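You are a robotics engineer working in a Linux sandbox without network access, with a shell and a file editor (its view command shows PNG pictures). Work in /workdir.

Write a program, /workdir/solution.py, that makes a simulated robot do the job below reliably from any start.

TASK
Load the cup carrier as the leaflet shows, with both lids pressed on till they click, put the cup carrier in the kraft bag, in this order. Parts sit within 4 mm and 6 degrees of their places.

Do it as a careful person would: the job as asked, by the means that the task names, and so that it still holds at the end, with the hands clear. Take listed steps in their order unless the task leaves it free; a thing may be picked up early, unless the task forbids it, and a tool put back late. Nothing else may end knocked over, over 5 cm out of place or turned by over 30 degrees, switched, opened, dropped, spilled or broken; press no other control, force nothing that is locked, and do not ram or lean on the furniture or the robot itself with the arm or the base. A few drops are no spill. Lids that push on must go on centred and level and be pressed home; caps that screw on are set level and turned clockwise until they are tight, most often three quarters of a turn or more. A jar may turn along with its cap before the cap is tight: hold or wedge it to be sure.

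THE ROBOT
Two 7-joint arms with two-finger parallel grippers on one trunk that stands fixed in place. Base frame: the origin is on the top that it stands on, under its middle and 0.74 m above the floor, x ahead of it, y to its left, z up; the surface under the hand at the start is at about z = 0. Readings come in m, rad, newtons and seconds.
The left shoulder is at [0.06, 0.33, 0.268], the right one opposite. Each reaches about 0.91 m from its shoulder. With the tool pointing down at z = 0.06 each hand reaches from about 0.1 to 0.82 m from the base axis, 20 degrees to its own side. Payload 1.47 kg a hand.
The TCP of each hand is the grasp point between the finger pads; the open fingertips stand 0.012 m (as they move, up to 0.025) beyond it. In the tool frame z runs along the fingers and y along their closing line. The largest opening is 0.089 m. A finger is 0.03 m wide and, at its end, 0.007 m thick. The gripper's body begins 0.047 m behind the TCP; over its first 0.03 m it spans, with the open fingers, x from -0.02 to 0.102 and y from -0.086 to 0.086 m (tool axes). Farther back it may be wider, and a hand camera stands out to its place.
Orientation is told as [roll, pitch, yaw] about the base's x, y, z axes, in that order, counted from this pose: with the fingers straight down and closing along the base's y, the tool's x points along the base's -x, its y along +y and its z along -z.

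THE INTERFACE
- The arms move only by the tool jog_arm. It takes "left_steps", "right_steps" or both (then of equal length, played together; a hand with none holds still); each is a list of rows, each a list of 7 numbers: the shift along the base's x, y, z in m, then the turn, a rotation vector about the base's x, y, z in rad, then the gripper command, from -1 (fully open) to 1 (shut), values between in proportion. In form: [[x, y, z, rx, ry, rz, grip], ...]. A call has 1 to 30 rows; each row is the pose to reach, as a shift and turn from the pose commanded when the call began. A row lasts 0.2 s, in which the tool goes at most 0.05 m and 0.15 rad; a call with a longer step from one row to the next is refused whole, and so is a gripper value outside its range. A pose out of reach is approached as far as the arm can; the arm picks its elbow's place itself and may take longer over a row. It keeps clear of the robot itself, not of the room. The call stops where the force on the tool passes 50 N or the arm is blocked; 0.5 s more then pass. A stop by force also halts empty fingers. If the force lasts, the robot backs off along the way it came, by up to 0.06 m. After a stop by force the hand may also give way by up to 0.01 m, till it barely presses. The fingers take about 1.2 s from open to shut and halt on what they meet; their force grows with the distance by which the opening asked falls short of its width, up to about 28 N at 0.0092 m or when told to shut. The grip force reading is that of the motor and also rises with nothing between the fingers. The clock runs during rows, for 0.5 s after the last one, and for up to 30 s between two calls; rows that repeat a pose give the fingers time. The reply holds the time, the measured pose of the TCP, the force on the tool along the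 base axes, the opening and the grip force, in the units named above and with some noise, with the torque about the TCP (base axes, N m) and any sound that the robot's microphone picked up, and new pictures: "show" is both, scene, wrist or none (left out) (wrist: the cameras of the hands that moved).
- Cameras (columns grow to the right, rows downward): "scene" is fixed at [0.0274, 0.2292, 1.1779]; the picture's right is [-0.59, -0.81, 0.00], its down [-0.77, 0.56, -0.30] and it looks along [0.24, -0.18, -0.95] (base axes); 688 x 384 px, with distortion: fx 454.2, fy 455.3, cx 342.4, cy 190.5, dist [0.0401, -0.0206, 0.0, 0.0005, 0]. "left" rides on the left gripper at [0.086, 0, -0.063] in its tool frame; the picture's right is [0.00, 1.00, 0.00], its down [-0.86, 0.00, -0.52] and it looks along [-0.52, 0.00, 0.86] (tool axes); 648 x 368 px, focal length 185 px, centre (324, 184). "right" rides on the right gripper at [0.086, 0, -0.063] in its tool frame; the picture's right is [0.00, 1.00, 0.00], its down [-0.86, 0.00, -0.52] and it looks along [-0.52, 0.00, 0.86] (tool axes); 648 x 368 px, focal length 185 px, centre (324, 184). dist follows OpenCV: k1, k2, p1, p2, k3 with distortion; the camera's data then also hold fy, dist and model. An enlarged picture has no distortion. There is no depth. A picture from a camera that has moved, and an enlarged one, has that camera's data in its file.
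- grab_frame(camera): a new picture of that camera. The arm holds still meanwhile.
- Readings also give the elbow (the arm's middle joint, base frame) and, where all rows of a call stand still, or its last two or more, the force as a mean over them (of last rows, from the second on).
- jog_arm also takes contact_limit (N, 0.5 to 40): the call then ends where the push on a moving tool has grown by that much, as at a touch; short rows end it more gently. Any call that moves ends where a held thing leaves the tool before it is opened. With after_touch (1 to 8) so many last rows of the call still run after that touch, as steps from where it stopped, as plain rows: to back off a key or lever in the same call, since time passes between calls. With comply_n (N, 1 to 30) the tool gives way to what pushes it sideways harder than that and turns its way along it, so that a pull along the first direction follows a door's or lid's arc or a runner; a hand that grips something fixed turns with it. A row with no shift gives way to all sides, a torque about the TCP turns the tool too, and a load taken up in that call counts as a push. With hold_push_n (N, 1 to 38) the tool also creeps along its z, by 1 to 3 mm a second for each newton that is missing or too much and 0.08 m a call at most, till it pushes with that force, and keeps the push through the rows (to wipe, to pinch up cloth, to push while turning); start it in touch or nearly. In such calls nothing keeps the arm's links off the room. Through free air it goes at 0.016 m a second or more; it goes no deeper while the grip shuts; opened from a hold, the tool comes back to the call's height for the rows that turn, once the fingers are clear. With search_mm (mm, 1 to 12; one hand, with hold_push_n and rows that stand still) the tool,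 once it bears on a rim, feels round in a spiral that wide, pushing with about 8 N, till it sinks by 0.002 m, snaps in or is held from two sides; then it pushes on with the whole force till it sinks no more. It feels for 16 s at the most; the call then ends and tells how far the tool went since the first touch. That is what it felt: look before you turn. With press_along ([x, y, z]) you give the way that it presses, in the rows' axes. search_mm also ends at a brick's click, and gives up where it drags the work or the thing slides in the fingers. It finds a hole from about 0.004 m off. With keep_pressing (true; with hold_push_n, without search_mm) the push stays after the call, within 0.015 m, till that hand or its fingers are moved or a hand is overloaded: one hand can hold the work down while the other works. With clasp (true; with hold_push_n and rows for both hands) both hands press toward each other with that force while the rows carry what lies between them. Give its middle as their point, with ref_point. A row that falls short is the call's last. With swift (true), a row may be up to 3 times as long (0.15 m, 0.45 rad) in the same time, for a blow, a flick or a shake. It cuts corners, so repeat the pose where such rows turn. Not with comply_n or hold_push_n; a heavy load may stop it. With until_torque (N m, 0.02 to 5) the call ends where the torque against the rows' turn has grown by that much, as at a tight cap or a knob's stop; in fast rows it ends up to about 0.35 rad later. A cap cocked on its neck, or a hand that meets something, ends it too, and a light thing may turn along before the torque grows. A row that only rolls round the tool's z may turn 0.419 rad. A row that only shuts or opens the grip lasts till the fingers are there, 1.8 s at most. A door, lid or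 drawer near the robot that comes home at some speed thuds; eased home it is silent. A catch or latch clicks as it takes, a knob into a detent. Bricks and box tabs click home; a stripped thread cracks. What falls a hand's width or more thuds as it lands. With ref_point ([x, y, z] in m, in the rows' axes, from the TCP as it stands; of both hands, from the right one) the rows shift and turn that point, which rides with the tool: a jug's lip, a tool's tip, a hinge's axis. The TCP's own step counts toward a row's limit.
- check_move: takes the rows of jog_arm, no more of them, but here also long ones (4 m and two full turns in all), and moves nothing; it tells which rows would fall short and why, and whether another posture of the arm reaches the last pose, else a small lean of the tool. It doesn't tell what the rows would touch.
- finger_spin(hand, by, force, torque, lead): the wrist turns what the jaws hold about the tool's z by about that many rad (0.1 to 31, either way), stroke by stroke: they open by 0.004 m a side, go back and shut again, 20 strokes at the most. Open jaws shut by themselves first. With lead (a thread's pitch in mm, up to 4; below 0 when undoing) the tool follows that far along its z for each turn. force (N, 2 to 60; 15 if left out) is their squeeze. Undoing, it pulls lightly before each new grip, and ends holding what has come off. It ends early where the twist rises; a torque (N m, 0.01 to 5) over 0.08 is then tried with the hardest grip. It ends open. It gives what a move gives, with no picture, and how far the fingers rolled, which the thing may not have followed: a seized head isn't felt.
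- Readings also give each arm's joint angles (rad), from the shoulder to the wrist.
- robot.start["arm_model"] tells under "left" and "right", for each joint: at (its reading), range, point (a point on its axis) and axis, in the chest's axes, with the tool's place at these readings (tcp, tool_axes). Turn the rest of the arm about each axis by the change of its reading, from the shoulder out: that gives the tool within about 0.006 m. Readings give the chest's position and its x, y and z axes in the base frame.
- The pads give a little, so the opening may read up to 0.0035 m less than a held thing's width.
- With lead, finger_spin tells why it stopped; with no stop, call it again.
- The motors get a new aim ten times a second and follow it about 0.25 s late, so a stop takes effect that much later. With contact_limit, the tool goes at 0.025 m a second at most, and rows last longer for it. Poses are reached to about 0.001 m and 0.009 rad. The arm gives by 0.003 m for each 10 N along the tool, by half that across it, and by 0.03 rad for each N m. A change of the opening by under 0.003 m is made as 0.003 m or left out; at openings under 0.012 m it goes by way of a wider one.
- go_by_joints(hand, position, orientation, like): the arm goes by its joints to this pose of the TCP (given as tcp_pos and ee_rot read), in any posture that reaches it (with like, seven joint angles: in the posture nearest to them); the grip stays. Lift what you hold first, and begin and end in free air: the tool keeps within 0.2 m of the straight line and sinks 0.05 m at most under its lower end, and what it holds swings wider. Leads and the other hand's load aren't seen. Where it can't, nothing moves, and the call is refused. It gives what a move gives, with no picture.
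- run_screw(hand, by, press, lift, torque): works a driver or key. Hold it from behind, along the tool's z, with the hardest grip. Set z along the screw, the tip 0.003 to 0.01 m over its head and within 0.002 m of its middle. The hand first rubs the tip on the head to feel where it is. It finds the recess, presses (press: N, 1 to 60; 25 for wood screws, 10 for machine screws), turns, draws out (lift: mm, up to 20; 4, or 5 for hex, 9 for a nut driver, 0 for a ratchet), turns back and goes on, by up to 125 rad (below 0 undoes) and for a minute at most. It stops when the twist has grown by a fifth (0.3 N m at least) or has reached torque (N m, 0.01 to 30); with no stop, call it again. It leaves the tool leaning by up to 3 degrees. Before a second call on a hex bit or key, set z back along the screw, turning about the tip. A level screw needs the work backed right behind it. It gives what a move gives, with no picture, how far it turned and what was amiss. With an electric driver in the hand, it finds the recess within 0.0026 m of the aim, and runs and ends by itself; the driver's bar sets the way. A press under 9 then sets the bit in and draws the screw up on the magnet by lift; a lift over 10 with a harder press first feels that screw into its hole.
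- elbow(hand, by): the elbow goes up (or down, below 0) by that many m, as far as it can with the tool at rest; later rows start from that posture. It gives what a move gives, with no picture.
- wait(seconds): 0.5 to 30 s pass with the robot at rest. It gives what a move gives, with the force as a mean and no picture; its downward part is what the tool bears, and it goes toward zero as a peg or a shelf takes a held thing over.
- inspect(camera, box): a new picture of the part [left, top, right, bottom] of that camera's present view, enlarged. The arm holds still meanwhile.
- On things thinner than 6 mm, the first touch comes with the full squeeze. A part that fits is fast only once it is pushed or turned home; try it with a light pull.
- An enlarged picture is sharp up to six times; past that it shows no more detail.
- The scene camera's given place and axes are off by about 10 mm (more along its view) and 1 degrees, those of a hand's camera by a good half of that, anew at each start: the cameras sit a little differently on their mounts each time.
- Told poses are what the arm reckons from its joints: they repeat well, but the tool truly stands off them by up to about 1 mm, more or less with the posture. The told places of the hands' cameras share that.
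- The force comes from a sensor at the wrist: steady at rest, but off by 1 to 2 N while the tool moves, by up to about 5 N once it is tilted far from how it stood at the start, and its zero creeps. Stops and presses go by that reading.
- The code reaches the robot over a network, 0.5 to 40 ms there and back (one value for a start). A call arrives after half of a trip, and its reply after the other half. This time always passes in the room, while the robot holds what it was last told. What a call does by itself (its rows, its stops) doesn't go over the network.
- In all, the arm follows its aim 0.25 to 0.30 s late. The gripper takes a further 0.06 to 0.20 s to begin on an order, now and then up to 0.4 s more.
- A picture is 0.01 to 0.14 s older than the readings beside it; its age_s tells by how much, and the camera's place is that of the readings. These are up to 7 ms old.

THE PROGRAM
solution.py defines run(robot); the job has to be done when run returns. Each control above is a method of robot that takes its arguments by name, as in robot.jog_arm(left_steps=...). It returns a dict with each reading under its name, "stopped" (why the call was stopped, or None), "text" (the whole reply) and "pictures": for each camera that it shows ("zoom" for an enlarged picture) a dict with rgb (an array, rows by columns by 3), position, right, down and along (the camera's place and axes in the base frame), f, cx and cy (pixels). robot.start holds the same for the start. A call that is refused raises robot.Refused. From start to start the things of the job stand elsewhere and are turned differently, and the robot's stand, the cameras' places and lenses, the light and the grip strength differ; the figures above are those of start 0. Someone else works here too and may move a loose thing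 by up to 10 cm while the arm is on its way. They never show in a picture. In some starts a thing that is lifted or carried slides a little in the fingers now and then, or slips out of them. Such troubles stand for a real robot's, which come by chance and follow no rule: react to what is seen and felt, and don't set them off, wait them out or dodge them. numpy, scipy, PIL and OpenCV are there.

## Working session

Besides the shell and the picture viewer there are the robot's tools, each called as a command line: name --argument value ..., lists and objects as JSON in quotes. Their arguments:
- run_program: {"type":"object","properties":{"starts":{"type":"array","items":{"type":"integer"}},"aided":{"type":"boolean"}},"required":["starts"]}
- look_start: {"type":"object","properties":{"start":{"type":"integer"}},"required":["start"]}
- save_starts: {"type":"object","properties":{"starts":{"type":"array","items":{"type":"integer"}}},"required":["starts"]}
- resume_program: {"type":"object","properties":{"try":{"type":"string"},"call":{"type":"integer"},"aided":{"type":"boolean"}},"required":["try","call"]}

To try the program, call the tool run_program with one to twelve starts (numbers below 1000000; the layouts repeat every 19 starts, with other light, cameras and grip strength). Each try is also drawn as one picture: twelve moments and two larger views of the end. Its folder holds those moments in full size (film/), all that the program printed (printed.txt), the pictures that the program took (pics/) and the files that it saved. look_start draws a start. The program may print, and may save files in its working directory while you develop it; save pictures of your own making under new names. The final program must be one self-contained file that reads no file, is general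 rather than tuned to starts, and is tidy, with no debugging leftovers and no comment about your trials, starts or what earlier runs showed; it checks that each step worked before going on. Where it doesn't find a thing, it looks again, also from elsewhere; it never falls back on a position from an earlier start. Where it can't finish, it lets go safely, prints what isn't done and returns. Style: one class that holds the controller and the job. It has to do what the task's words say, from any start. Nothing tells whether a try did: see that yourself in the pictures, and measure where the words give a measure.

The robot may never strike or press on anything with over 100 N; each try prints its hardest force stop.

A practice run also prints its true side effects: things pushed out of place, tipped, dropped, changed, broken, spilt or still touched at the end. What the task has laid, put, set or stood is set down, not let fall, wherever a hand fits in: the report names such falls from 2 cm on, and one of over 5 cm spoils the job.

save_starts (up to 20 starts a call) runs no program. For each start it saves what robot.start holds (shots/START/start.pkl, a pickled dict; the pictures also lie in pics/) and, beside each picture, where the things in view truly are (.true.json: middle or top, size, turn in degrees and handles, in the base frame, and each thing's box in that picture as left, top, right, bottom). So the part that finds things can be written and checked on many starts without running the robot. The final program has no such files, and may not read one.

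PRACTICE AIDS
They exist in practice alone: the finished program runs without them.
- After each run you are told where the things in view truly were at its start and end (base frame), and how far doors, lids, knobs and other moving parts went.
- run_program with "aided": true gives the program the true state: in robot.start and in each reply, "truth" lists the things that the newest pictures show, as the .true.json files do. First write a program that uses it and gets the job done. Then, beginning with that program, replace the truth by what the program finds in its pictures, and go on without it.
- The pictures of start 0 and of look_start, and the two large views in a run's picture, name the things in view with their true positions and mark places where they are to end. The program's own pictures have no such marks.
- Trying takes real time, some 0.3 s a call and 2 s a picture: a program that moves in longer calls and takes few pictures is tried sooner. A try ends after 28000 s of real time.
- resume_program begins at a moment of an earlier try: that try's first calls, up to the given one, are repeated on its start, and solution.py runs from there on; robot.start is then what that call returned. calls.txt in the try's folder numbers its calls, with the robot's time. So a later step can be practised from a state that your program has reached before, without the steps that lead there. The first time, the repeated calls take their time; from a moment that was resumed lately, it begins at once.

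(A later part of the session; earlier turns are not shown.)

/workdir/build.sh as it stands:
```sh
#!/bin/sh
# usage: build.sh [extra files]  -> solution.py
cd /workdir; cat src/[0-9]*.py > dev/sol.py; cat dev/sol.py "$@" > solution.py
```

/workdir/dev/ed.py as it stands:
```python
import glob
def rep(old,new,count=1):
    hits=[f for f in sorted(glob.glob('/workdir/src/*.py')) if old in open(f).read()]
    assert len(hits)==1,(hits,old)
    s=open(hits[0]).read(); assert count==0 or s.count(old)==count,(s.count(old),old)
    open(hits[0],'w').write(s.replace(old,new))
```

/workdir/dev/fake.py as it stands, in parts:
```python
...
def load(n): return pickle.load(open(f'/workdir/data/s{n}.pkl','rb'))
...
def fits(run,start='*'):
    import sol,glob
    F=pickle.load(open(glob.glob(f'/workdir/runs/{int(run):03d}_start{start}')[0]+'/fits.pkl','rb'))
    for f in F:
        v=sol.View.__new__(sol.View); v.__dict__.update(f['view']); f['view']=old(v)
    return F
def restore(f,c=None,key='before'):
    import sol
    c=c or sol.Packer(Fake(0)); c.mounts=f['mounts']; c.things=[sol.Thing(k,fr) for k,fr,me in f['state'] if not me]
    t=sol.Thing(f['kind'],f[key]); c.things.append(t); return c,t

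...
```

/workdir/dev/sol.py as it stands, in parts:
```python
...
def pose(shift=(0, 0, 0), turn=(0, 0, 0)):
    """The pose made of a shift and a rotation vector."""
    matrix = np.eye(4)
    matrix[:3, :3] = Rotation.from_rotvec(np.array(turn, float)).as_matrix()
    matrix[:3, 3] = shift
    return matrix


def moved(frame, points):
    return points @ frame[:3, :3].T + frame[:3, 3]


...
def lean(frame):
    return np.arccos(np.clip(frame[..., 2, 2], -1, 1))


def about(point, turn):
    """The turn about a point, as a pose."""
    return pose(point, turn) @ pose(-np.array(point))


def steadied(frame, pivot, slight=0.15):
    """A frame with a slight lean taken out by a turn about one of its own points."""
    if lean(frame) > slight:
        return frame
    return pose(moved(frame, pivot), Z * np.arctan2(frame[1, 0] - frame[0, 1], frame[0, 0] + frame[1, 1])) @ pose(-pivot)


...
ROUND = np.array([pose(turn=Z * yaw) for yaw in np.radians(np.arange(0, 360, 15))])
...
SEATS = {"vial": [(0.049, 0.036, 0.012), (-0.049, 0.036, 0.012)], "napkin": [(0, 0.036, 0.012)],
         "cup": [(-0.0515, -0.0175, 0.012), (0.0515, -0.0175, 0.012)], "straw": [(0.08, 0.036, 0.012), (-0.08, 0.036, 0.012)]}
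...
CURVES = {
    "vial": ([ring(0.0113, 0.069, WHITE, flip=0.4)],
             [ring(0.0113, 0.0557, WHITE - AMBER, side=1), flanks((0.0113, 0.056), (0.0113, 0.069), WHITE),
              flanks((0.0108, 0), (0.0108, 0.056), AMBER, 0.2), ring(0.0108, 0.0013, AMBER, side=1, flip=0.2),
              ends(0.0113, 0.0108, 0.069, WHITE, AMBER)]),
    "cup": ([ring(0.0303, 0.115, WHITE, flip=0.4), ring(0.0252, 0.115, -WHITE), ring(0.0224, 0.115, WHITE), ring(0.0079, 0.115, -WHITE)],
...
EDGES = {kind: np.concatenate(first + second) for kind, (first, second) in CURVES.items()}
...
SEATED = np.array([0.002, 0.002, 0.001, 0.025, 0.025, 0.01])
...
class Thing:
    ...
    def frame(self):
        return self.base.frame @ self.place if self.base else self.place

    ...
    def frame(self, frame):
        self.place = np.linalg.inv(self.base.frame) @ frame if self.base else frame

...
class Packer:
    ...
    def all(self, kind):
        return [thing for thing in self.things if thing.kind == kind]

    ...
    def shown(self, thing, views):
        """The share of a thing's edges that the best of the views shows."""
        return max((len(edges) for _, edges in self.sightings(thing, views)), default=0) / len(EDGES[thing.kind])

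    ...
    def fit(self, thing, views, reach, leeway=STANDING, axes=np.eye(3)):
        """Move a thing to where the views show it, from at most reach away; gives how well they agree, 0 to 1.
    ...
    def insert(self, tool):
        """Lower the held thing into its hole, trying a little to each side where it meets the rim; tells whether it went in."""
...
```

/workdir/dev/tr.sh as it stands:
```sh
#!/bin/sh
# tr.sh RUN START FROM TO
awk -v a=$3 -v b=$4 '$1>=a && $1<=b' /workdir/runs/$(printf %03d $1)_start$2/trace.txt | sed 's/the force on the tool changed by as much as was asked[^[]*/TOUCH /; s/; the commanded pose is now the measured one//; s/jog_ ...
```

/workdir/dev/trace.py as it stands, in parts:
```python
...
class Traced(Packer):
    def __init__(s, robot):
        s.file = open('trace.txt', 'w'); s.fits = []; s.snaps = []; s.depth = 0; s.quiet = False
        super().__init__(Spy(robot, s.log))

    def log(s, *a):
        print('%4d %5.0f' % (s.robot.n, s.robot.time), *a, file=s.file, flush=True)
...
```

run_program --starts '[131,132,134,137,138,139,140,141,142,143,144,145]' --aided true

```text
start 131: the program ran to its end; ended at 691 s after 438 calls; force stops 0; side effects: none; picture: runs/060_start131/film.png
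truly, at the start (base frame, m): cup carrier middle [0.094, -0.202, 0.089], turned 3.0 degrees; black tea cup middle [0.269, -0.034, 0.058], turned -148.0 degrees; syrup vial middle [0.402, 0.242, 0.035], turned 128.0 degrees; green tea cup middle [0.203, 0.234, 0.058], turned 52.0 degrees; syrup vial middle [0.057, 0.137, 0.035], turned 116.0 degrees; paper-wrapped straw middle [0.375, 0.077, 0.08], turned -111.0 degrees; paper-wrapped straw middle [0.328, 0.094, 0.08], turned -111.0 degrees; napkin bundle middle [0.258, 0.121, 0.05], turned 159.0 degrees; sip lid middle [0.115, -0.001, 0.01], turned 41.0 degrees; sip lid middle [0.321, -0.267, 0.01], turned 32.0 degrees; kraft bag middle [0.259, -0.51, 0.075]; leaflet middle [0.54, 0.014, 0.133], turned -92.0 degrees
truly, at the end (base frame, m): cup carrier middle [0.268, -0.509, 0.089], turned -90.0 degrees; black tea cup middle [0.252, -0.457, 0.07], turned 93.0 degrees; syrup vial middle [0.304, -0.559, 0.047], turned 5.0 degrees; green tea cup middle [0.251, -0.561, 0.07], turned -7.0 degrees; syrup vial middle [0.304, -0.46, 0.047], turned -88.0 degrees; paper-wrapped straw middle [0.31, -0.429, 0.087], turned -136.0 degrees; paper-wrapped straw middle [0.306, -0.589, 0.087], turned 45.0 degrees; napkin bundle middle [0.305, -0.511, 0.057], turned -90.0 degrees; sip lid middle [0.252, -0.457, 0.132], turned -94.0 degrees; sip lid middle [0.251, -0.561, 0.132], turned -29.0 degrees; kraft bag middle [0.259, -0.511, 0.075]
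not in carrier 194
shifted carrier 208

start 132: the program ran to its end; ended at 680 s after 456 calls; force stops 0; side effects: none; picture: runs/060_start132/film.png
truly, at the start (base frame, m): cup carrier middle [0.248, -0.187, 0.089], turned -77.0 degrees; black tea cup middle [0.333, 0.263, 0.058], turned -107.0 degrees; syrup vial middle [0.211, 0.322, 0.035], turned 61.0 degrees; green tea cup middle [0.406, -0.103, 0.058], turned -57.0 degrees; syrup vial middle [0.169, 0.045, 0.035], turned 152.0 degrees; paper-wrapped straw middle [0.345, 0.132, 0.08], turned -90.0 degrees; paper-wrapped straw middle [0.295, 0.132, 0.08], turned -90.0 degrees; napkin bundle middle [0.22, 0.131, 0.05], turned -180.0 degrees; sip lid middle [0.351, 0.022, 0.01], turned 127.0 degrees; sip lid middle [0.071, 0.156, 0.01], turned -178.0 degrees; kraft bag middle [0.259, -0.51, 0.075]
truly, at the end (base frame, m): cup carrier middle [0.268, -0.51, 0.089], turned -90.0 degrees; black tea cup middle [0.25, -0.459, 0.07], turned -135.0 degrees; syrup vial middle [0.305, -0.461, 0.047], turned 137.0 degrees; green tea cup middle [0.251, -0.563, 0.07], turned 119.0 degrees; syrup vial middle [0.304, -0.56, 0.047], turned -176.0 degrees; paper-wrapped straw middle [0.304, -0.43, 0.087], turned -121.0 degrees; paper-wrapped straw middle [0.305, -0.591, 0.087], turned -150.0 degrees; napkin bundle middle [0.304, -0.511, 0.057], turned -90.0 degrees; sip lid middle [0.251, -0.563, 0.132], turned -8.0 degrees; sip lid middle [0.25, -0.459, 0.132], turned 121.0 degrees; kraft bag middle [0.256, -0.509, 0.075]
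find again cup 211
shifted cup 259

start 134: the program ran to its end; ended at 775 s after 486 calls; force stops 0; side effects: none; picture: runs/060_start134/film.png
truly, at the start (base frame, m): cup carrier middle [0.315, -0.249, 0.089], turned -103.0 degrees; black tea cup middle [0.352, -0.047, 0.058], turned 69.0 degrees; syrup vial middle [0.094, 0.166, 0.035], turned -49.0 degrees; green tea cup middle [0.244, 0.286, 0.058], turned -59.0 degrees; syrup vial middle [0.365, 0.191, 0.035], turned -105.0 degrees; paper-wrapped straw middle [0.423, 0.115, 0.08], turned -84.0 degrees; paper-wrapped straw middle [0.373, 0.109, 0.08], turned -84.0 degrees; napkin bundle middle [0.298, 0.101, 0.05], turned -174.0 degrees; sip lid middle [0.075, -0.171, 0.01], turned 110.0 degrees; sip lid middle [0.24, -0.079, 0.01], turned 123.0 degrees; kraft bag middle [0.259, -0.51, 0.075]
truly, at the end (base frame, m): cup carrier middle [0.267, -0.51, 0.089], turned -90.0 degrees; black tea cup middle [0.249, -0.459, 0.07], turned 26.0 degrees; syrup vial middle [0.304, -0.56, 0.047], turned 175.0 degrees; green tea cup middle [0.251, -0.562, 0.07], turned -80.0 degrees; syrup vial middle [0.304, -0.461, 0.047], turned -105.0 degrees; paper-wrapped straw middle [0.303, -0.591, 0.087], turned 1.0 degrees; paper-wrapped straw middle [0.305, -0.429, 0.087], turned -105.0 degrees; napkin bundle middle [0.306, -0.512, 0.057], turned 90.0 degrees; sip lid middle [0.251, -0.562, 0.132], turned 169.0 degrees; sip lid middle [0.249, -0.459, 0.132], turned 94.0 degrees; kraft bag middle [0.255, -0.513, 0.071]
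find again vial 138
find again cup 258

start 137: the program ran to its end; ended at 708 s after 452 calls; force stops 0; side effects: none; picture: runs/060_start137/film.png
truly, at the start (base frame, m): cup carrier middle [0.37, -0.136, 0.089], turned 51.0 degrees; black tea cup middle [0.064, -0.073, 0.058], turned -42.0 degrees; syrup vial middle [0.12, 0.086, 0.035], turned 19.0 degrees; green tea cup middle [0.211, -0.102, 0.058], turned -24.0 degrees; syrup vial middle [0.24, 0.066, 0.035], turned -78.0 degrees; paper-wrapped straw middle [0.043, 0.172, 0.08], turned -60.0 degrees; paper-wrapped straw middle [0.0, 0.147, 0.08], turned -60.0 degrees; napkin bundle middle [-0.064, 0.109, 0.05], turned -150.0 degrees; sip lid middle [0.292, -0.006, 0.01], turned -129.0 degrees; sip lid middle [0.158, 0.19, 0.01], turned -42.0 degrees; kraft bag middle [0.473, -0.319, 0.075]
truly, at the end (base frame, m): cup carrier middle [0.48, -0.312, 0.089], turned -45.0 degrees; black tea cup middle [0.431, -0.287, 0.07], turned 168.0 degrees; syrup vial middle [0.472, -0.251, 0.047], turned -162.0 degrees; green tea cup middle [0.506, -0.361, 0.07], turned -93.0 degrees; syrup vial middle [0.541, -0.321, 0.047], turned -94.0 degrees; paper-wrapped straw middle [0.451, -0.23, 0.087], turned -120.0 degrees; paper-wrapped straw middle [0.562, -0.344, 0.087], turned 90.0 degrees; napkin bundle middle [0.508, -0.286, 0.057], turned 135.0 degrees; sip lid middle [0.431, -0.287, 0.132], turned 65.0 degrees; sip lid middle [0.506, -0.361, 0.132], turned 63.0 degrees; kraft bag middle [0.472, -0.32, 0.075]
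not in vial 88
shifted carrier 184
find again cup 224

start 138: the program ran to its end; ended at 564 s after 388 calls; force stops 0; side effects: none; picture: runs/060_start138/film.png
truly, at the start (base frame, m): cup carrier middle [0.347, -0.094, 0.089], turned -12.0 degrees; black tea cup middle [0.41, 0.303, 0.058], turned -78.0 degrees; syrup vial middle [0.353, 0.425, 0.035], turned 5.0 degrees; green tea cup middle [0.205, 0.323, 0.058], turned -161.0 degrees; syrup vial middle [0.111, 0.11, 0.035], turned -77.0 degrees; paper-wrapped straw middle [0.315, 0.193, 0.08], turned -94.0 degrees; paper-wrapped straw middle [0.265, 0.196, 0.08], turned -94.0 degrees; napkin bundle middle [0.19, 0.202, 0.05], turned 176.0 degrees; sip lid middle [0.2, 0.068, 0.01], turned 85.0 degrees; sip lid middle [0.335, 0.081, 0.01], turned -120.0 degrees; kraft bag middle [0.259, -0.41, 0.075]; leaflet middle [0.603, -0.057, 0.133], turned -93.0 degrees
truly, at the end (base frame, m): cup carrier middle [0.268, -0.41, 0.089], turned -90.0 degrees; black tea cup middle [0.25, -0.359, 0.07], turned 102.0 degrees; syrup vial middle [0.305, -0.459, 0.047], turned -130.0 degrees; green tea cup middle [0.25, -0.463, 0.07], turned 105.0 degrees; syrup vial middle [0.304, -0.361, 0.047], turned 76.0 degrees; paper-wrapped straw middle [0.303, -0.33, 0.087], turned 75.0 degrees; paper-wrapped straw middle [0.304, -0.49, 0.087], turned 61.0 degrees; napkin bundle middle [0.306, -0.41, 0.057], turned -89.0 degrees; sip lid middle [0.25, -0.359, 0.132], turned -20.0 degrees; sip lid middle [0.25, -0.463, 0.132], turned -89.0 degrees; kraft bag middle [0.258, -0.41, 0.075]

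start 139: the program ran to its end; ended at 700 s after 450 calls; force stops 0; side effects: none; picture: runs/060_start139/film.png
truly, at the start (base frame, m): cup carrier middle [0.322, -0.068, 0.089], turned 141.0 degrees; black tea cup middle [0.285, 0.234, 0.058], turned -123.0 degrees; syrup vial middle [0.179, 0.235, 0.035], turned 143.0 degrees; green tea cup middle [0.388, 0.15, 0.058], turned -106.0 degrees; syrup vial middle [0.328, 0.444, 0.035], turned -121.0 degrees; paper-wrapped straw middle [0.33, 0.335, 0.08], turned -90.0 degrees; paper-wrapped straw middle [0.28, 0.335, 0.08], turned -90.0 degrees; napkin bundle middle [0.205, 0.335, 0.05], turned -180.0 degrees; sip lid middle [0.032, 0.184, 0.01], turned -131.0 degrees; sip lid middle [0.401, 0.264, 0.01], turned -3.0 degrees; kraft bag middle [0.259, -0.31, 0.075]
truly, at the end (base frame, m): cup carrier middle [0.269, -0.31, 0.089], turned -90.0 degrees; black tea cup middle [0.254, -0.258, 0.07], turned 47.0 degrees; syrup vial middle [0.307, -0.261, 0.047], turned 7.0 degrees; green tea cup middle [0.251, -0.362, 0.07], turned -76.0 degrees; syrup vial middle [0.306, -0.36, 0.047], turned 149.0 degrees; paper-wrapped straw middle [0.306, -0.39, 0.087], turned 105.0 degrees; paper-wrapped straw middle [0.306, -0.231, 0.087], turned 150.0 degrees; napkin bundle middle [0.305, -0.31, 0.057], turned 90.0 degrees; sip lid middle [0.251, -0.362, 0.132], turned -71.0 degrees; sip lid middle [0.254, -0.258, 0.132], turned 162.0 degrees; kraft bag middle [0.258, -0.309, 0.07]
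shifted carrier 145
find again cup 205

start 140: the program ran to its end; ended at 793 s after 520 calls; force stops 0; side effects: none; picture: runs/060_start140/film.png
truly, at the start (base frame, m): cup carrier middle [0.211, 0.048, 0.089], turned -129.0 degrees; black tea cup middle [0.367, 0.243, 0.058], turned 180.0 degrees; syrup vial middle [0.172, 0.553, 0.035], turned 86.0 degrees; green tea cup middle [0.335, 0.329, 0.058], turned 35.0 degrees; syrup vial middle [0.181, 0.488, 0.035], turned -119.0 degrees; paper-wrapped straw middle [0.384, 0.45, 0.08], turned -84.0 degrees; paper-wrapped straw middle [0.334, 0.445, 0.08], turned -84.0 degrees; napkin bundle middle [0.26, 0.437, 0.05], turned -174.0 degrees; sip lid middle [0.196, 0.258, 0.01], turned 57.0 degrees; sip lid middle [0.071, 0.512, 0.01], turned -144.0 degrees; kraft bag middle [0.259, -0.21, 0.075]; leaflet middle [0.565, 0.135, 0.133], turned -82.0 degrees
truly, at the end (base frame, m): cup carrier middle [0.266, -0.209, 0.089], turned -90.0 degrees; black tea cup middle [0.249, -0.158, 0.07], turned -37.0 degrees; syrup vial middle [0.303, -0.258, 0.047], turned 100.0 degrees; green tea cup middle [0.248, -0.26, 0.07], turned -150.0 degrees; syrup vial middle [0.303, -0.159, 0.047], turned -162.0 degrees; paper-wrapped straw middle [0.302, -0.289, 0.087], turned -61.0 degrees; paper-wrapped straw middle [0.303, -0.131, 0.087], turned -60.0 degrees; napkin bundle middle [0.303, -0.209, 0.057], turned 90.0 degrees; sip lid middle [0.249, -0.158, 0.132], turned 162.0 degrees; sip lid middle [0.248, -0.26, 0.132], turned 50.0 degrees; kraft bag middle [0.255, -0.214, 0.075]
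find again cup 182
find again cup 240
shifted cup 283

start 141: the program ran to its end; ended at 562 s after 387 calls; force stops 0; side effects: none; picture: runs/060_start141/film.png
truly, at the start (base frame, m): cup carrier middle [0.325, -0.205, 0.089], turned -54.0 degrees; black tea cup middle [0.21, 0.291, 0.058], turned 32.0 degrees; syrup vial middle [0.416, 0.217, 0.035], turned 80.0 degrees; green tea cup middle [0.306, -0.016, 0.058], turned 8.0 degrees; syrup vial middle [0.415, 0.124, 0.035], turned 33.0 degrees; paper-wrapped straw middle [0.272, 0.17, 0.08], turned -102.0 degrees; paper-wrapped straw middle [0.223, 0.181, 0.08], turned -102.0 degrees; napkin bundle middle [0.15, 0.197, 0.05], turned 168.0 degrees; sip lid middle [0.164, -0.001, 0.01], turned 160.0 degrees; sip lid middle [0.29, 0.079, 0.01], turned -62.0 degrees; kraft bag middle [0.259, -0.46, 0.075]
truly, at the end (base frame, m): cup carrier middle [0.269, -0.46, 0.089], turned -90.0 degrees; black tea cup middle [0.252, -0.409, 0.07], turned 149.0 degrees; syrup vial middle [0.306, -0.41, 0.047], turned -158.0 degrees; green tea cup middle [0.251, -0.512, 0.07], turned -127.0 degrees; syrup vial middle [0.306, -0.51, 0.047], turned 33.0 degrees; paper-wrapped straw middle [0.307, -0.541, 0.087], turned -179.0 degrees; paper-wrapped straw middle [0.305, -0.379, 0.087], turned 135.0 degrees; napkin bundle middle [0.305, -0.459, 0.057], turned -90.0 degrees; sip lid middle [0.251, -0.512, 0.132], turned 42.0 degrees; sip lid middle [0.252, -0.409, 0.132], turned 148.0 degrees; kraft bag middle [0.256, -0.464, 0.071]

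start 142: the program ran to its end; ended at 730 s after 490 calls; force stops 0; side effects: none; picture: runs/060_start142/film.png
truly, at the start (base frame, m): cup carrier middle [0.32, -0.163, 0.089], turned -18.0 degrees; black tea cup middle [0.13, 0.096, 0.058], turned 106.0 degrees; syrup vial middle [0.466, 0.288, 0.035], turned -145.0 degrees; green tea cup middle [0.272, 0.108, 0.058], turned 107.0 degrees; syrup vial middle [0.485, 0.233, 0.035], turned -135.0 degrees; paper-wrapped straw middle [0.317, 0.228, 0.08], turned -90.0 degrees; paper-wrapped straw middle [0.267, 0.228, 0.08], turned -90.0 degrees; napkin bundle middle [0.192, 0.228, 0.05], turned -180.0 degrees; sip lid middle [0.352, 0.336, 0.01], turned -130.0 degrees; sip lid middle [0.026, 0.226, 0.01], turned 107.0 degrees; kraft bag middle [0.259, -0.41, 0.075]; leaflet middle [0.564, -0.063, 0.133], turned -85.0 degrees
truly, at the end (base frame, m): cup carrier middle [0.269, -0.412, 0.089], turned -90.0 degrees; black tea cup middle [0.251, -0.359, 0.07], turned -146.0 degrees; syrup vial middle [0.305, -0.46, 0.047], turned 140.0 degrees; green tea cup middle [0.251, -0.464, 0.07], turned 66.0 degrees; syrup vial middle [0.305, -0.362, 0.047], turned -121.0 degrees; paper-wrapped straw middle [0.305, -0.491, 0.087], turned -165.0 degrees; paper-wrapped straw middle [0.304, -0.331, 0.087], turned -90.0 degrees; napkin bundle middle [0.307, -0.411, 0.057], turned -90.0 degrees; sip lid middle [0.251, -0.464, 0.132], turned 50.0 degrees; sip lid middle [0.251, -0.359, 0.132], turned 137.0 degrees; kraft bag middle [0.256, -0.409, 0.075]
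find again cup 186
find again cup 244
shifted cup 293

start 143: the program ran to its end; ended at 652 s after 432 calls; force stops 0; side effects: none; picture: runs/060_start143/film.png
truly, at the start (base frame, m): cup carrier middle [0.189, -0.148, 0.089], turned 74.0 degrees; black tea cup middle [0.345, -0.001, 0.058], turned 6.0 degrees; syrup vial middle [0.166, 0.313, 0.035], turned 154.0 degrees; green tea cup middle [0.413, 0.236, 0.058], turned 28.0 degrees; syrup vial middle [0.106, 0.05, 0.035], turned 164.0 degrees; paper-wrapped straw middle [0.293, 0.249, 0.08], turned -85.0 degrees; paper-wrapped straw middle [0.243, 0.245, 0.08], turned -85.0 degrees; napkin bundle middle [0.168, 0.238, 0.05], turned -175.0 degrees; sip lid middle [0.326, 0.11, 0.01], turned 15.0 degrees; sip lid middle [0.396, 0.383, 0.01], turned -28.0 degrees; kraft bag middle [0.259, -0.41, 0.075]
truly, at the end (base frame, m): cup carrier middle [0.266, -0.41, 0.089], turned -90.0 degrees; black tea cup middle [0.248, -0.358, 0.07], turned -116.0 degrees; syrup vial middle [0.303, -0.361, 0.047], turned 169.0 degrees; green tea cup middle [0.249, -0.464, 0.07], turned 44.0 degrees; syrup vial middle [0.303, -0.46, 0.047], turned 74.0 degrees; paper-wrapped straw middle [0.304, -0.331, 0.087], turned -90.0 degrees; paper-wrapped straw middle [0.302, -0.492, 0.087], turned 44.0 degrees; napkin bundle middle [0.303, -0.41, 0.057], turned -90.0 degrees; sip lid middle [0.248, -0.358, 0.132], turned 75.0 degrees; sip lid middle [0.249, -0.464, 0.132], turned 2.0 degrees; kraft bag middle [0.259, -0.415, 0.07]
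find again cup 183

start 144: the program ran to its end; ended at 589 s after 396 calls; force stops 0; side effects: none; picture: runs/060_start144/film.png
truly, at the start (base frame, m): cup carrier middle [0.228, 0.077, 0.089], turned -47.0 degrees; black tea cup middle [0.245, 0.263, 0.058], turned 172.0 degrees; syrup vial middle [0.437, 0.378, 0.035], turned -9.0 degrees; green tea cup middle [0.373, 0.625, 0.058], turned -21.0 degrees; syrup vial middle [0.018, 0.601, 0.035], turned -83.0 degrees; paper-wrapped straw middle [0.35, 0.42, 0.08], turned -108.0 degrees; paper-wrapped straw middle [0.302, 0.435, 0.08], turned -108.0 degrees; napkin bundle middle [0.231, 0.458, 0.05], turned 162.0 degrees; sip lid middle [0.346, 0.337, 0.01], turned -175.0 degrees; sip lid middle [0.352, 0.246, 0.01], turned 175.0 degrees; kraft bag middle [0.259, -0.21, 0.075]
truly, at the end (base frame, m): cup carrier middle [0.267, -0.21, 0.089], turned -90.0 degrees; black tea cup middle [0.251, -0.156, 0.07], turned 156.0 degrees; syrup vial middle [0.304, -0.16, 0.047], turned 171.0 degrees; green tea cup middle [0.25, -0.26, 0.07], turned 116.0 degrees; syrup vial middle [0.304, -0.258, 0.047], turned 97.0 degrees; paper-wrapped straw middle [0.304, -0.129, 0.087], turned 150.0 degrees; paper-wrapped straw middle [0.304, -0.29, 0.087], turned -120.0 degrees; napkin bundle middle [0.305, -0.209, 0.057], turned 90.0 degrees; sip lid middle [0.251, -0.156, 0.132], turned 50.0 degrees; sip lid middle [0.25, -0.26, 0.132], turned 55.0 degrees; kraft bag middle [0.259, -0.21, 0.07]
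truly, parts that move: light switch rocker turns from -7 (shut) to 7 (open) degrees: 7 at the start, 7 to 7 on the way, 7 at the end

start 145: the program ran to its end; ended at 702 s after 453 calls; force stops 0; side effects: none; picture: runs/060_start145/film.png
truly, at the start (base frame, m): cup carrier middle [0.287, -0.255, 0.089], turned 128.0 degrees; black tea cup middle [0.278, -0.087, 0.058], turned -111.0 degrees; syrup vial middle [0.388, 0.254, 0.035], turned -139.0 degrees; syrup vial middle [0.31, 0.237, 0.035], turned -160.0 degrees; paper-wrapped straw middle [0.376, 0.141, 0.08], turned -75.0 degrees; paper-wrapped straw middle [0.328, 0.128, 0.08], turned -75.0 degrees; napkin bundle middle [0.255, 0.109, 0.05], turned -165.0 degrees; sip lid middle [0.089, -0.165, 0.01], turned -157.0 degrees; sip lid middle [0.119, 0.044, 0.01], turned -6.0 degrees; kraft bag middle [0.259, -0.51, 0.075]
truly, at the end (base frame, m): cup carrier middle [0.27, -0.51, 0.089], turned -91.0 degrees; black tea cup middle [0.255, -0.457, 0.07], turned -141.0 degrees; syrup vial middle [0.307, -0.559, 0.047], turned 145.0 degrees; green tea cup middle [0.253, -0.562, 0.07], turned -65.0 degrees; syrup vial middle [0.308, -0.461, 0.047], turned 49.0 degrees; paper-wrapped straw middle [0.308, -0.43, 0.087], turned -106.0 degrees; paper-wrapped straw middle [0.306, -0.59, 0.087], turned -151.0 degrees; napkin bundle middle [0.308, -0.511, 0.057], turned 89.0 degrees; sip lid middle [0.253, -0.562, 0.132], turned 51.0 degrees; sip lid middle [0.255, -0.457, 0.132], turned 40.0 degrees; kraft bag middle [0.256, -0.511, 0.071]
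shifted carrier 174
find again lid 260
```

```bash
cd /workdir && dev/tr.sh 60 131 170 210; dev/tr.sh 60 131 400 440;  dev/tr.sh 60 137 70 100; grep -c "STRAIGHTEN False" runs/060*/trace.txt
```

```text
 172   247    fit#48 zoom napkin q 0.84 n 22 d [ 0.5  1.3 -0.4] [-0.2 -0.2  0.1] err [-1.1  0.6 -0.4] tilt 0.2/0
 172   247   done [ 0.7 37.2 11.6] lean 0.2
 172   247   snap#3 advance cup
 172   247 TAKE carrier right lean 9 margins 0.25 1.00 [  91.9 -202.6   -0. ] -> None
 181   286    fit#51 zoom carrier q 0.80 n 256 d [ 0.1  0.2 -0.3] [ 0. -0. -0.] err [-0.3  0.5 -0.8] tilt 0.0/0
 185   289    fit#54 zoom carrier q 0.81 n 241 d [ 0.1  0.1 -0.2] [-0.   0.  -0.1] err [-0.2  0.4 -0.7] tilt 0.0/0
 189   304 PUT carrier None width 0.0061
 194   318    fit#55 HELD carrier q 0.76 d [-0.4 -0.1 -2.4] [ 0.1 13.9  0.1] err [-1.  -1.6 -0.1] tilt 13.5/14
 194   318   NOT IN [ 173.4 -187.1  199.8] lean 13.5
 194   318   MISSING []
 195   320   snap#4 advance cup
 195   320 PUT carrier None width 0.0061
 201   342    fit#56 HELD carrier q 0.79 d [-0.5 -0.   0.4] [0.1 0.1 0.1] err [0.8 0.7 0.3] tilt 0.4/1
 203   352    stop row 20 (right hand): TOUCH [] [ 190.8 -169.5  171.7] [0.2, -0.4, 1.5] 0.0061
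 208   356    fit#59 zoom carrier q 0.83 n 232 d [0.2 0.4 0.3] [0.  0.  0.1] err [-0.4  0.1 -0.2] tilt 0.0/0
 208   356   done [ 199.6 -161.     0. ] lean 0.0
 208   356   snap#5 advance cup
 208   356 TAKE cup left lean 0 margins 1.00 1.00 [268.7 -33.9  -0. ] -> carrier
 401   614 PUT carrier bag width 0.0061
 408   638    fit#147 HELD carrier q 0.62 d [0.7 0.2 3.8] [ 0.1 -2.3  0.1] err [-0.3  0.4  0.5] tilt 2.1/2
 410   651    stop row 30 (right hand): TOUCH [] [ 250.4 -510.1  179.5] [0.8, 0.1, -5.3] 0.0061
 415   656    fit#149 zoom carrier q 0.57 n 114 d [ 0.8  0.2 -3.2] [-0.   0.  -0.4] err [-0.8  0.  -2.7] tilt 0.0/0
 415   656   done [13.5  0.2  1. ] lean 0.0
 415   656   snap#14 straighten
 420   663    fit#150 multi straw q 0.75 err [0.1 0.8 0.6] tilt 3.8/4
 426   675 STRAIGHTEN False 11 calls
 426   675   snap#15 straighten
 431   679    fit#151 multi straw q 0.74 err [-1.   0.1  0.9] tilt 0.3/0
 431   679 STRAIGHTEN True 5 calls
 431   679   snap#16 straighten
 436   686    fit#152 multi straw q 0.60 err [-1.3  0.5  0.9] tilt 1.2/5
 436   686 STRAIGHTEN True 5 calls
  72   122    fit#4 zoom vial q 0.83 n 71 d [ 0.2 -0.6  1.5] [ 0. -0.  0.] err [ 0.1 -0.4  1.5] tilt 0.0/0
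  76   125    fit#9 zoom vial q 0.88 n 73 d [-0. -0.  0.] [ 0. -0.  0.] err [-0.2 -0.1  0. ] tilt 0.0/0
  79   132 PUT vial carrier width 0.0216
  83   135    fit#14 zoom carrier q 0.81 n 216 d [ 0.1  0.8 -1. ] [0.  0.  0.1] err [-0.7  0.6 -1.5] tilt 0.0/0
  84   135    fit#15 HELD vial q 0.52 d [ 0.5 -0.1 -0.8] [-0.  -0.4  0. ] err [-0.4 -0.5  0.3] tilt 0.7/0
  87   141    stop row 9 (left hand): TOUCH [] [ 310.5 -150.7  107.1] [0.0, -0.6, 0.4] 0.0212
  88   142    stop row 2 (left hand): TOUCH [] [ 310.4 -150.4  107.1] [-0.9, -0.3, 0.6] 0.0212
  88   142   NOT IN [ 309.9 -152.1   27. ] lean 0.4
  88   142   MISSING []
  89   145   snap#1 advance vial
  89   145 PUT vial carrier width 0.0216
  93   148    fit#21 zoom carrier q 0.75 n 210 d [-0.3  0.5 -0.4] [0.  0.  0.1] err [-0.7  1.  -0.9] tilt 0.0/0
  94   148    fit#22 HELD vial q 0.46 d [ 4.1  0.1 13.2] [-0. -2.  0.] err [-0.9 -0.2  1.2] tilt 1.9/1
  97   154    stop row 10 (left hand): TOUCH [] [ 311.7 -147.8  106.8] [-0.1, 0.2, 0.7] 0.0212
runs/060_start131/trace.txt:1
runs/060_start132/trace.txt:0
runs/060_start134/trace.txt:0
runs/060_start137/trace.txt:2
runs/060_start138/trace.txt:0
runs/060_start139/trace.txt:0
runs/060_start140/trace.txt:3
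runs/060_start141/trace.txt:0
runs/060_start142/trace.txt:0
runs/060_start143/trace.txt:0
runs/060_start144/trace.txt:0
runs/060_start145/trace.txt:0
```

```bash
cd /workdir && cat dev/show.py; sed -n 1,200p dev/fake.py | head -70; python3 dev/show.py 60:131 150 151 152
```

```text
import sys; sys.path.insert(0,'dev')
from fake import *
run,start=sys.argv[1].split(':')
F=fits(run,start); ims=[]
import cv2
for i in map(int,sys.argv[2:]):
    c,t=restore(F[i],key='after'); v=F[i]['view']; im=overlay(c,v,[t],scale=min(1,648/max(v.size))); cv2.putText(im,'#%d %s %.2f f%d'%(i,t.kind,F[i]['q'],v.focal),(4,14),0,0.5,(0,255,255),1); ims.append(im)
sheet(ims,2)
import pickle,sys,json,numpy as np
sys.path.insert(0,'/workdir/dev')
np.set_printoptions(precision=3,suppress=True,linewidth=200)
class Fake:
    class Refused(Exception): pass
    def __init__(s,n): s.start=pickle.load(open(f'/workdir/shots/{n}/start.pkl','rb'))
def load(n): return pickle.load(open(f'/workdir/data/s{n}.pkl','rb'))
def truths(T):
    import sol
    K={'cup carrier':'carrier','black tea cup':'cup','green tea cup':'cup','syrup vial':'vial','paper-wrapped straw':'straw','napkin bundle':'napkin','sip lid':'lid','kraft bag':'bag','leaflet':'leaflet','straw stand':'stand'}
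    out=[]
    for t in T:
        if t['name'] not in K: continue
        k=K[t['name']]
        if k=='bag':
            c=np.array(t['corners']); d=c[2]-c[1]; f=sol.pose((*c.mean(0)[:2],0),sol.Z*np.arctan2(d[1],d[0]))
        else: f=sol.pose((*t['centre'][:2],t['foot_top_z'][0]),sol.Z*np.radians(t['yaw']))
        if not any(o.kind==k and np.linalg.norm(o.frame[:2,3]-f[:2,3])<0.02 for o in out):
            out.append(sol.Thing(k,f,colour={'black':'red','green':'green'}.get(t['name'][:5])))
    return out
def views(D,tags='ab'):
    import sol
    return [sol.View(e['hand'],e['pic'],e['tool'],sol.placed(e['tool'],sol.fingers(sol.OPEN)),sol.MAST) for e in D['log'] if e['tag'] in tags]
def overlay(c,view,things,box=None,scale=1,gam=0.7,reach=0.002):
    import sol,cv2
    im=(255*(view.rgb[:,:,::-1]/255.)**gam).astype(np.uint8); o=np.zeros(2)
    if box is not None: o=np.array(box[:2]); im=im[box[1]:box[3],box[0]:box[2]]
    im=cv2.resize(im,None,fx=scale,fy=scale,interpolation=cv2.INTER_CUBIC)
    for t in things:
        for v,e in c.sightings(t,[view]):
            e=sol.turned(t.frame,e); px,_=c.project(v,e['point']); m,con,ef=c.match(v,e,reach)
            for p,mm,cc,f in zip(px,m,con,ef):
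                ok=cc>0.15 and abs(mm)<max(0.8,0.0008*np.linalg.norm(f))
                cv2.circle(im,tuple(np.rint(((p-o+0.5)*scale-0.5)*16).astype(int)),20,(0,255,0) if ok else (255,0,255),-1,cv2.LINE_AA,4)
    return im
def sheet(ims,n,out='/tmp/o.png'):
    import cv2
    H=max(i.shape[0] for i in ims);W=max(i.shape[1] for i in ims)
    l=[cv2.copyMakeBorder(i,0,H-i.shape[0],0,W-i.shape[1],cv2.BORDER_CONSTANT) for i in ims]
    while len(l)%n: l.append(np.zeros_like(l[0]))
    cv2.imwrite(out,np.vstack([np.hstack(l[i:i+n]) for i in range(0,len(l),n)]))
def fits(run,start='*'):
    import sol,glob
    F=pickle.load(open(glob.glob(f'/workdir/runs/{int(run):03d}_start{start}')[0]+'/fits.pkl','rb'))
    for f in F:
        v=sol.View.__new__(sol.View); v.__dict__.update(f['view']); f['view']=old(v)
    return F
def restore(f,c=None,key='before'):
    import sol
    c=c or sol.Packer(Fake(0)); c.mounts=f['mounts']; c.things=[sol.Thing(k,fr) for k,fr,me in f['state'] if not me]
    t=sol.Thing(f['kind'],f[key]); c.things.append(t); return c,t

def snap(run,start,i):
    import sol
    from types import SimpleNamespace
    S=pickle.load(open(f'/workdir/runs/{int(run):03d}_start{start}/snaps.pkl','rb'))[i]
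    r=Fake(0); r.start=S['start']; c=sol.Packer(r)
    c.things=[sol.Thing(k,p,None,col) for k,p,b,col in S['things']]
    for t,(k,p,b,col) in zip(c.things,S['things']): t.base=None if b is None else c.things[b]
    c.reply,c.mounts,c.opening,c.working=S['reply'],S['mounts'],S['opening'],S['working']
    if S['held'] is not None: c.held=c.things[S['held']]; c.way=SimpleNamespace(**S['way'])
    if S['ground'] is not None: c.ground=sol.Delaunay(S['ground'])
    c.failures,c.hover=S['failures'],S['hover']
    if 'views' in S:
        V=[]
        for d in S['views']:
            v=sol.View.__new__(sol.View); v.__dict__.update(d); V.append(old(v))
        S['views']=V
    return c,S
```

View /tmp/o.png

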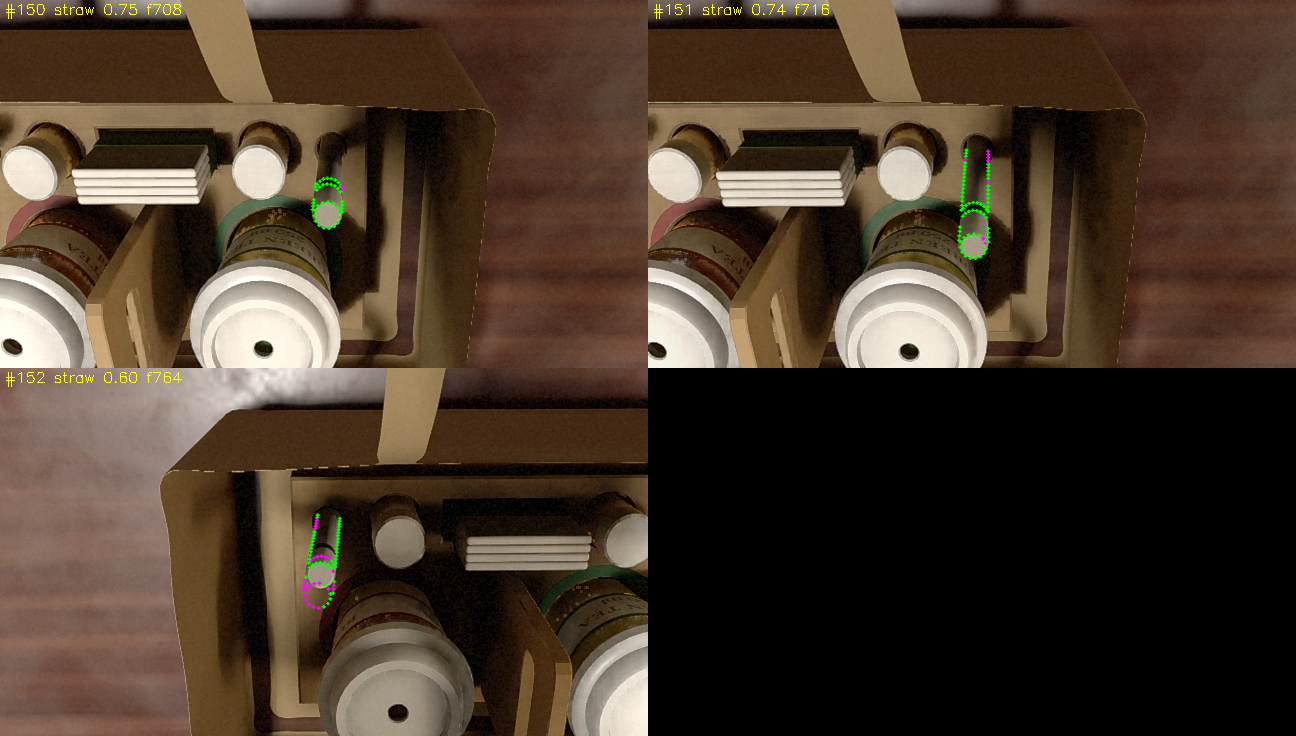

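```bash
cd /workdir && sed -n 8,78p src/12_edges.py; cat > /tmp/t32.py <<'E'
import sys; sys.path.insert(0,'dev')
from fake import *
import sol
from sol import *
F=fits(60,131)
for i in (150,151,152):
    c,t=restore(F[i]); v=F[i]['view']; pivot=Z*0.025
    up=steadied(t.frame,pivot); R=[]
    for h,f in [(0,up)]+[(0.04, up @ about(pivot, tip * spin[:3, 0])) for tip in (0.05, 0.09) for spin in ROUND[::2]]:
        t.frame=f; s=c.shown(t,[v]); q=c.fit(t,[v],0.004,SEATED); R.append((round(s**.5*(q-h),2),round(s,2),round(q,2),round(np.degrees(lean(t.frame)),1)))
    print(i,sorted(R,reverse=True)[:6],max(R,key=lambda r:r[2]))
print(len(EDGES['straw']),[len(e) for e in CURVES['straw'][0]+CURVES['straw'][1]])
E
python3 /tmp/t32.py | sed 's/np.float64//g'
```

```text
WHITE, KRAFT, AMBER = np.array([0, 0.4, 0.6]), np.array([0.4, 0.6, 0]), np.array([0, 1.5, -1.5])
RED = np.array([1, -1, 0])


def edge(point, tangent, rise, facing, tone, flip):
    edges = np.zeros(len(point), EDGE)
    for name, value in zip(EDGE.names, (point, tangent, rise, facing, tone, flip)):
        edges[name] = value
    return edges


def ring(radius, height, tone, centre=(0, 0), side=0, flip=0.0):
    """A level circle with more of the tone inside or above it: all of it, its near (1) or its far side (-1)."""
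    angles = np.linspace(-1.3, 1.3, int(8 + radius * 400)) if side else np.arange(0, 1, 1 / int(12 + radius * 800)) * 2 * np.pi
    out = np.c_[np.cos(angles), np.sin(angles), 0 * angles] * (side or 1)
    return edge(radius * out + (*centre, height), np.cross(Z, out), Z if side > 0 else -out, out if side > 0 else Z, tone, flip)


def beneath(edges):
    """The same edges as seen from below."""
    edges["facing"] = -Z
    return edges


def ends(top, foot, height, top_tone, foot_tone):
    """What a round body with these radii shows of its two ends once it lies on its side."""
    upper = ring(top, height, -top_tone, side=1, flip=0.4)
    upper["facing"] = unit(upper["facing"] - 2 * Z)
    return np.concatenate([upper, beneath(ring(foot, 0, foot_tone, side=-1, flip=0.4))])


def flanks(low, high, tone, flip=0.5):
    """Both outlines of a round body between two (radius, height) pairs."""
    radius, height = np.linspace(low, high, int(3 + (high[1] - low[1]) * 200))[1:-1].T
    slope = (high[0] - low[0]) / (high[1] - low[1])
    return np.concatenate([edge(np.c_[0 * radius, side * radius, height], (0, side * slope, 1), -side * Y, 0, tone, flip) for side in (1, -1)])


def line(start, end, rise, facing, tone, flip=0.0, trim=0.003):
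    along = unit(np.subtract(end, start))
    count = int(2 + 55 * np.linalg.norm(np.subtract(end, start)) ** 0.75)
    return edge(np.linspace(start + trim * along, end - trim * along, count), along, rise, facing, tone, flip)


def square(x, y, height, tone, centre=(0, 0), facing=(0, 1), flip=0.0, trim=0.003):
    """A level rectangle with more of the tone inside, seen from a mix of (outside, above)."""
    corners = np.array([(x, y, 0), (-x, y, 0), (-x, -y, 0), (x, -y, 0), (x, y, 0)]) + (*centre, height)
    return np.concatenate([line(start, end, -out, facing[0] * out + facing[1] * Z, tone, flip, trim)
                           for start, end, out in zip(corners, corners[1:], (Y, -X, -Y, X))])


def uprights(x, y, low, high, tone):
    """The upright edges of a thin slab that lies along x, as seen on its faces and, from nearly straight on, on its ends."""
    return np.concatenate([line((end * x, face * y, low), (end * x, face * y, high), rise, facing, tone, 0.5)
                           for end, face in product((1, -1), repeat=2) for rise, facing in ((-end * X, face * Y), (-face * Y, end * X / 8))])


def turned(frame, edges):
    edges = edges.copy()
    edges["point"] = moved(frame, edges["point"])
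    for name in ("tangent", "rise", "facing"):
        edges[name] = edges[name] @ frame[:3, :3].T
    return edges


# The first list of each kind holds the edges that the search looks for, the second those that only sharpen the fit.
CURVES = {
    "vial": ([ring(0.0113, 0.069, WHITE, flip=0.4)],
             [ring(0.0113, 0.0557, WHITE - AMBER, side=1), flanks((0.0113, 0.056), (0.0113, 0.069), WHITE),
              flanks((0.0108, 0), (0.0108, 0.056), AMBER, 0.2), ring(0.0108, 0.0013, AMBER, side=1, flip=0.2),
              ends(0.0113, 0.0108, 0.069, WHITE, AMBER)]),
150 [(0.48, 0.41, 0.79, (3.8)), (0.44, 0.27, 0.89, (4.1)), (0.36, 0.53, 0.49, (0.5)), (0.32, 0.53, 0.48, (1.1)), (0.31, 0.56, 0.46, (6.0)), (0.31, 0.56, 0.46, (5.0))] (0.44, 0.27, 0.89, (4.1))
151 [(0.54, 0.53, 0.74, (0.3)), (0.51, 0.53, 0.74, (0.3)), (0.47, 0.53, 0.69, (1.0)), (0.39, 0.44, 0.62, (1.9)), (0.34, 0.56, 0.49, (5.5)), (0.34, 0.53, 0.51, (3.4))] (0.54, 0.53, 0.74, (0.3))
152 [(0.43, 0.51, 0.6, (1.2)), (0.43, 0.28, 0.85, (3.9)), (0.39, 0.53, 0.57, (1.3)), (0.37, 0.22, 0.83, (4.2)), (0.35, 0.53, 0.52, (5.4)), (0.35, 0.2, 0.84, (4.3))] (0.43, 0.28, 0.85, (3.9))
138 [15, 10, 10, 10, 10, 10, 38, 8, 9, 18]
```

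```bash
cd /workdir && cat > /tmp/t33.py <<'E'
import sys,glob; sys.path.insert(0,'dev')
from fake import *
import sol
from sol import *
out=[]
D=sorted(d for r in sys.argv[1:-1] for d in glob.glob(f'runs/{r}_start*'))
for d in D:
    r,s=d[5:].split('_start')
    try: F=fits(r,s)
    except Exception as e: continue
    car=None
    for i,f in enumerate(F):
        if f['kind']!='straw' or f['view'].focal<190 or f['leeway'][1]!=SEATED[1]: continue
        c,t=restore(f); v=f['view']
        car=c.all('carrier')[0]
        seat=min((car.frame@pose(p) for p in SEATS['straw']),key=lambda fr:np.linalg.norm(fr[:3,3]-t.frame[:3,3]))
        if np.linalg.norm(seat[:3,3]-t.frame[:3,3])>0.01: continue
        T=[x for x in f['truth'] if 'wrapped' in x['name']]
        if not T: continue
        tr=min(T,key=lambda x:np.linalg.norm(x['centre']-moved(seat,Z*0.075)))
        if np.linalg.norm(tr['centre']-moved(seat,Z*0.075))>0.02: continue
        pivot=Z*0.025; R=[]
        for h,fr in [(0,seat)]+[(0.04, seat @ about(pivot, tip * spin[:3, 0])) for tip in (0.05, 0.09) for spin in ROUND[::2]]:
            t.frame=fr; sh=c.shown(t,[v]); q=c.fit(t,[v],0.004,SEATED); R.append((h,sh,q,np.degrees(lean(t.frame)),*(moved(t.frame,Z*0.075)-tr['centre'])[:2]*1e3))
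        out.append((d,i,tr.get('tilt',0),np.array(R)))
pickle.dump(out,open(sys.argv[-1],'wb'))
E
(OMP_NUM_THREADS=1 python3 /tmp/t33.py 056 060 /tmp/s1.pkl & OMP_NUM_THREADS=1 python3 /tmp/t33.py 048 049 050 /tmp/s2.pkl; wait); cat > /tmp/t34.py <<'E'
import pickle,numpy as np
A=pickle.load(open('/tmp/s1.pkl','rb'))+pickle.load(open('/tmp/s2.pkl','rb'))
print(len(A),sum(a[2]>=3 for a in A))
for name,fn in dict(now=lambda R:R[:,1]**.5*(R[:,2]-R[:,0]),plain=lambda R:(R[:,2]-R[:,0])*(R[:,1]>0.1),cap25=lambda R:np.minimum(R[:,1],.25)**.5*(R[:,2]-R[:,0]),cap35=lambda R:np.minimum(R[:,1],.35)**.5*(R[:,2]-R[:,0]),q4=lambda R:R[:,1]**.25*(R[:,2]-R[:,0]),q4nh=lambda R:R[:,1]**.25*(R[:,2])).items():
    bad=[];marg=[]
    for d,i,tilt,R in A:
        s=fn(R); b=R[s.argmax()]
        if (b[3]>2.3)!=(tilt>=3): bad.append((d[5:],i,tilt,round(b[3],1),round(b[2],2)))
        ok=(R[:,3]>2.3)==(tilt>=3)
        if ok.any() and (~ok).any(): marg.append(s[ok].max()/s[~ok].max())
    print(name,bad,np.sort(marg)[:8].round(2))
E
python3 /tmp/t34.py | sed 's/np.float64//g'
```

```text
378 51
now [('060_start131', 152, 5, (1.2), (0.6))] [1.   1.01 1.06 1.08 1.1  1.11 1.12 1.15]
plain [] [1.02 1.1  1.1  1.1  1.11 1.14 1.18 1.21]
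cap25 [] [1.02 1.1  1.1  1.18 1.24 1.25 1.27 1.28]
cap35 [] [1.06 1.1  1.17 1.18 1.21 1.21 1.24 1.27]
q4 [] [1.03 1.1  1.16 1.18 1.21 1.23 1.23 1.23]
q4nh [] [1.02 1.03 1.06 1.16 1.16 1.18 1.19 1.19]
```

```bash
cd /workdir && cat > /tmp/t35.py <<'E'
import pickle,numpy as np
np.set_printoptions(precision=2,suppress=True)
A=pickle.load(open('/tmp/s1.pkl','rb'))+pickle.load(open('/tmp/s2.pkl','rb'))
L=[]
for d,i,tilt,R in A:
    s=np.minimum(R[:,1],.3)**.5*(R[:,2]-R[:,0]); ok=(R[:,3]>2.3)==(tilt>=3)
    if ok.any() and (~ok).any(): L.append((s[ok].max()/s[~ok].max(),d,i,tilt,R[ok][s[ok].argmax()],R[~ok][s[~ok].argmax()]))
for l in sorted(L,key=lambda l:l[0])[:8]: print(*l)
up=[R[(np.minimum(R[:,1],.3)**.5*(R[:,2]-R[:,0])).argmax()] for d,i,t,R in A if t<3]
print(np.percentile([u[2] for u in up],[0,1,5,25,50]),np.percentile([u[3] for u in up],[50,90,99,100]))
E
python3 /tmp/t35.py
```

```text
1.0150017134407137 runs/049_start102 189 0 [ 0.04  0.28  0.67  0.84  0.24 -0.54] [ 0.04  0.28  0.66  2.52 -1.11 -2.31]
1.095425996439505 runs/050_start106 153 2 [ 0.    0.53  0.86  1.93  1.72 -0.19] [0.04 0.53 0.82 2.71 1.35 1.01]
1.100263749537567 runs/050_start106 151 2 [ 0.    0.51  0.87  1.21  0.63 -0.46] [0.04 0.31 0.83 2.45 0.99 0.79]
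1.1786433870257416 runs/048_start78 188 0 [ 0.    0.53  0.25  1.88  2.58 -0.13] [0.04 0.53 0.25 2.36 3.04 0.43]
1.2725007828012054 runs/049_start93 193 0 [ 0.    0.51  0.86  0.15  0.39 -0.3 ] [ 0.04  0.53  0.72  2.37 -0.25 -0.92]
1.2778147136291897 runs/049_start91 184 0 [0.   0.53 0.79 0.37 2.23 0.9 ] [0.04 0.53 0.66 4.09 5.24 0.91]
1.288625759002124 runs/049_start97 156 0 [ 0.    0.47  0.89  0.55  1.38 -0.96] [ 0.04  0.53  0.73  2.62  2.44 -1.91]
1.292636622646777 runs/048_start77 158 0 [ 0.    0.51  0.9   0.65  1.01 -0.36] [ 0.04  0.53  0.74  2.64  2.18 -0.39]
[0.25 0.64 0.71 0.81 0.88] [0.5  0.85 1.74 1.93]
```

```bash
cd /workdir && cat > /tmp/e3.py <<'E'
import sys; sys.path.insert(0,'dev')
from ed import rep
rep('''        fits = []
        for handicap, thing.frame in starts:
            fits.append((self.shown(thing, views) ** 0.5, self.fit(thing, views, *settings) - handicap, thing.frame))
''','''        fits, plenty = [], 0.3 if thing.socketed else 1
        for handicap, thing.frame in starts:
            fits.append((min(self.shown(thing, views), plenty) ** 0.5, self.fit(thing, views, *settings) - handicap, thing.frame))
''')
E
python3 /tmp/e3.py; ./build.sh dev/trace.py
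```

```text
(no output)
```

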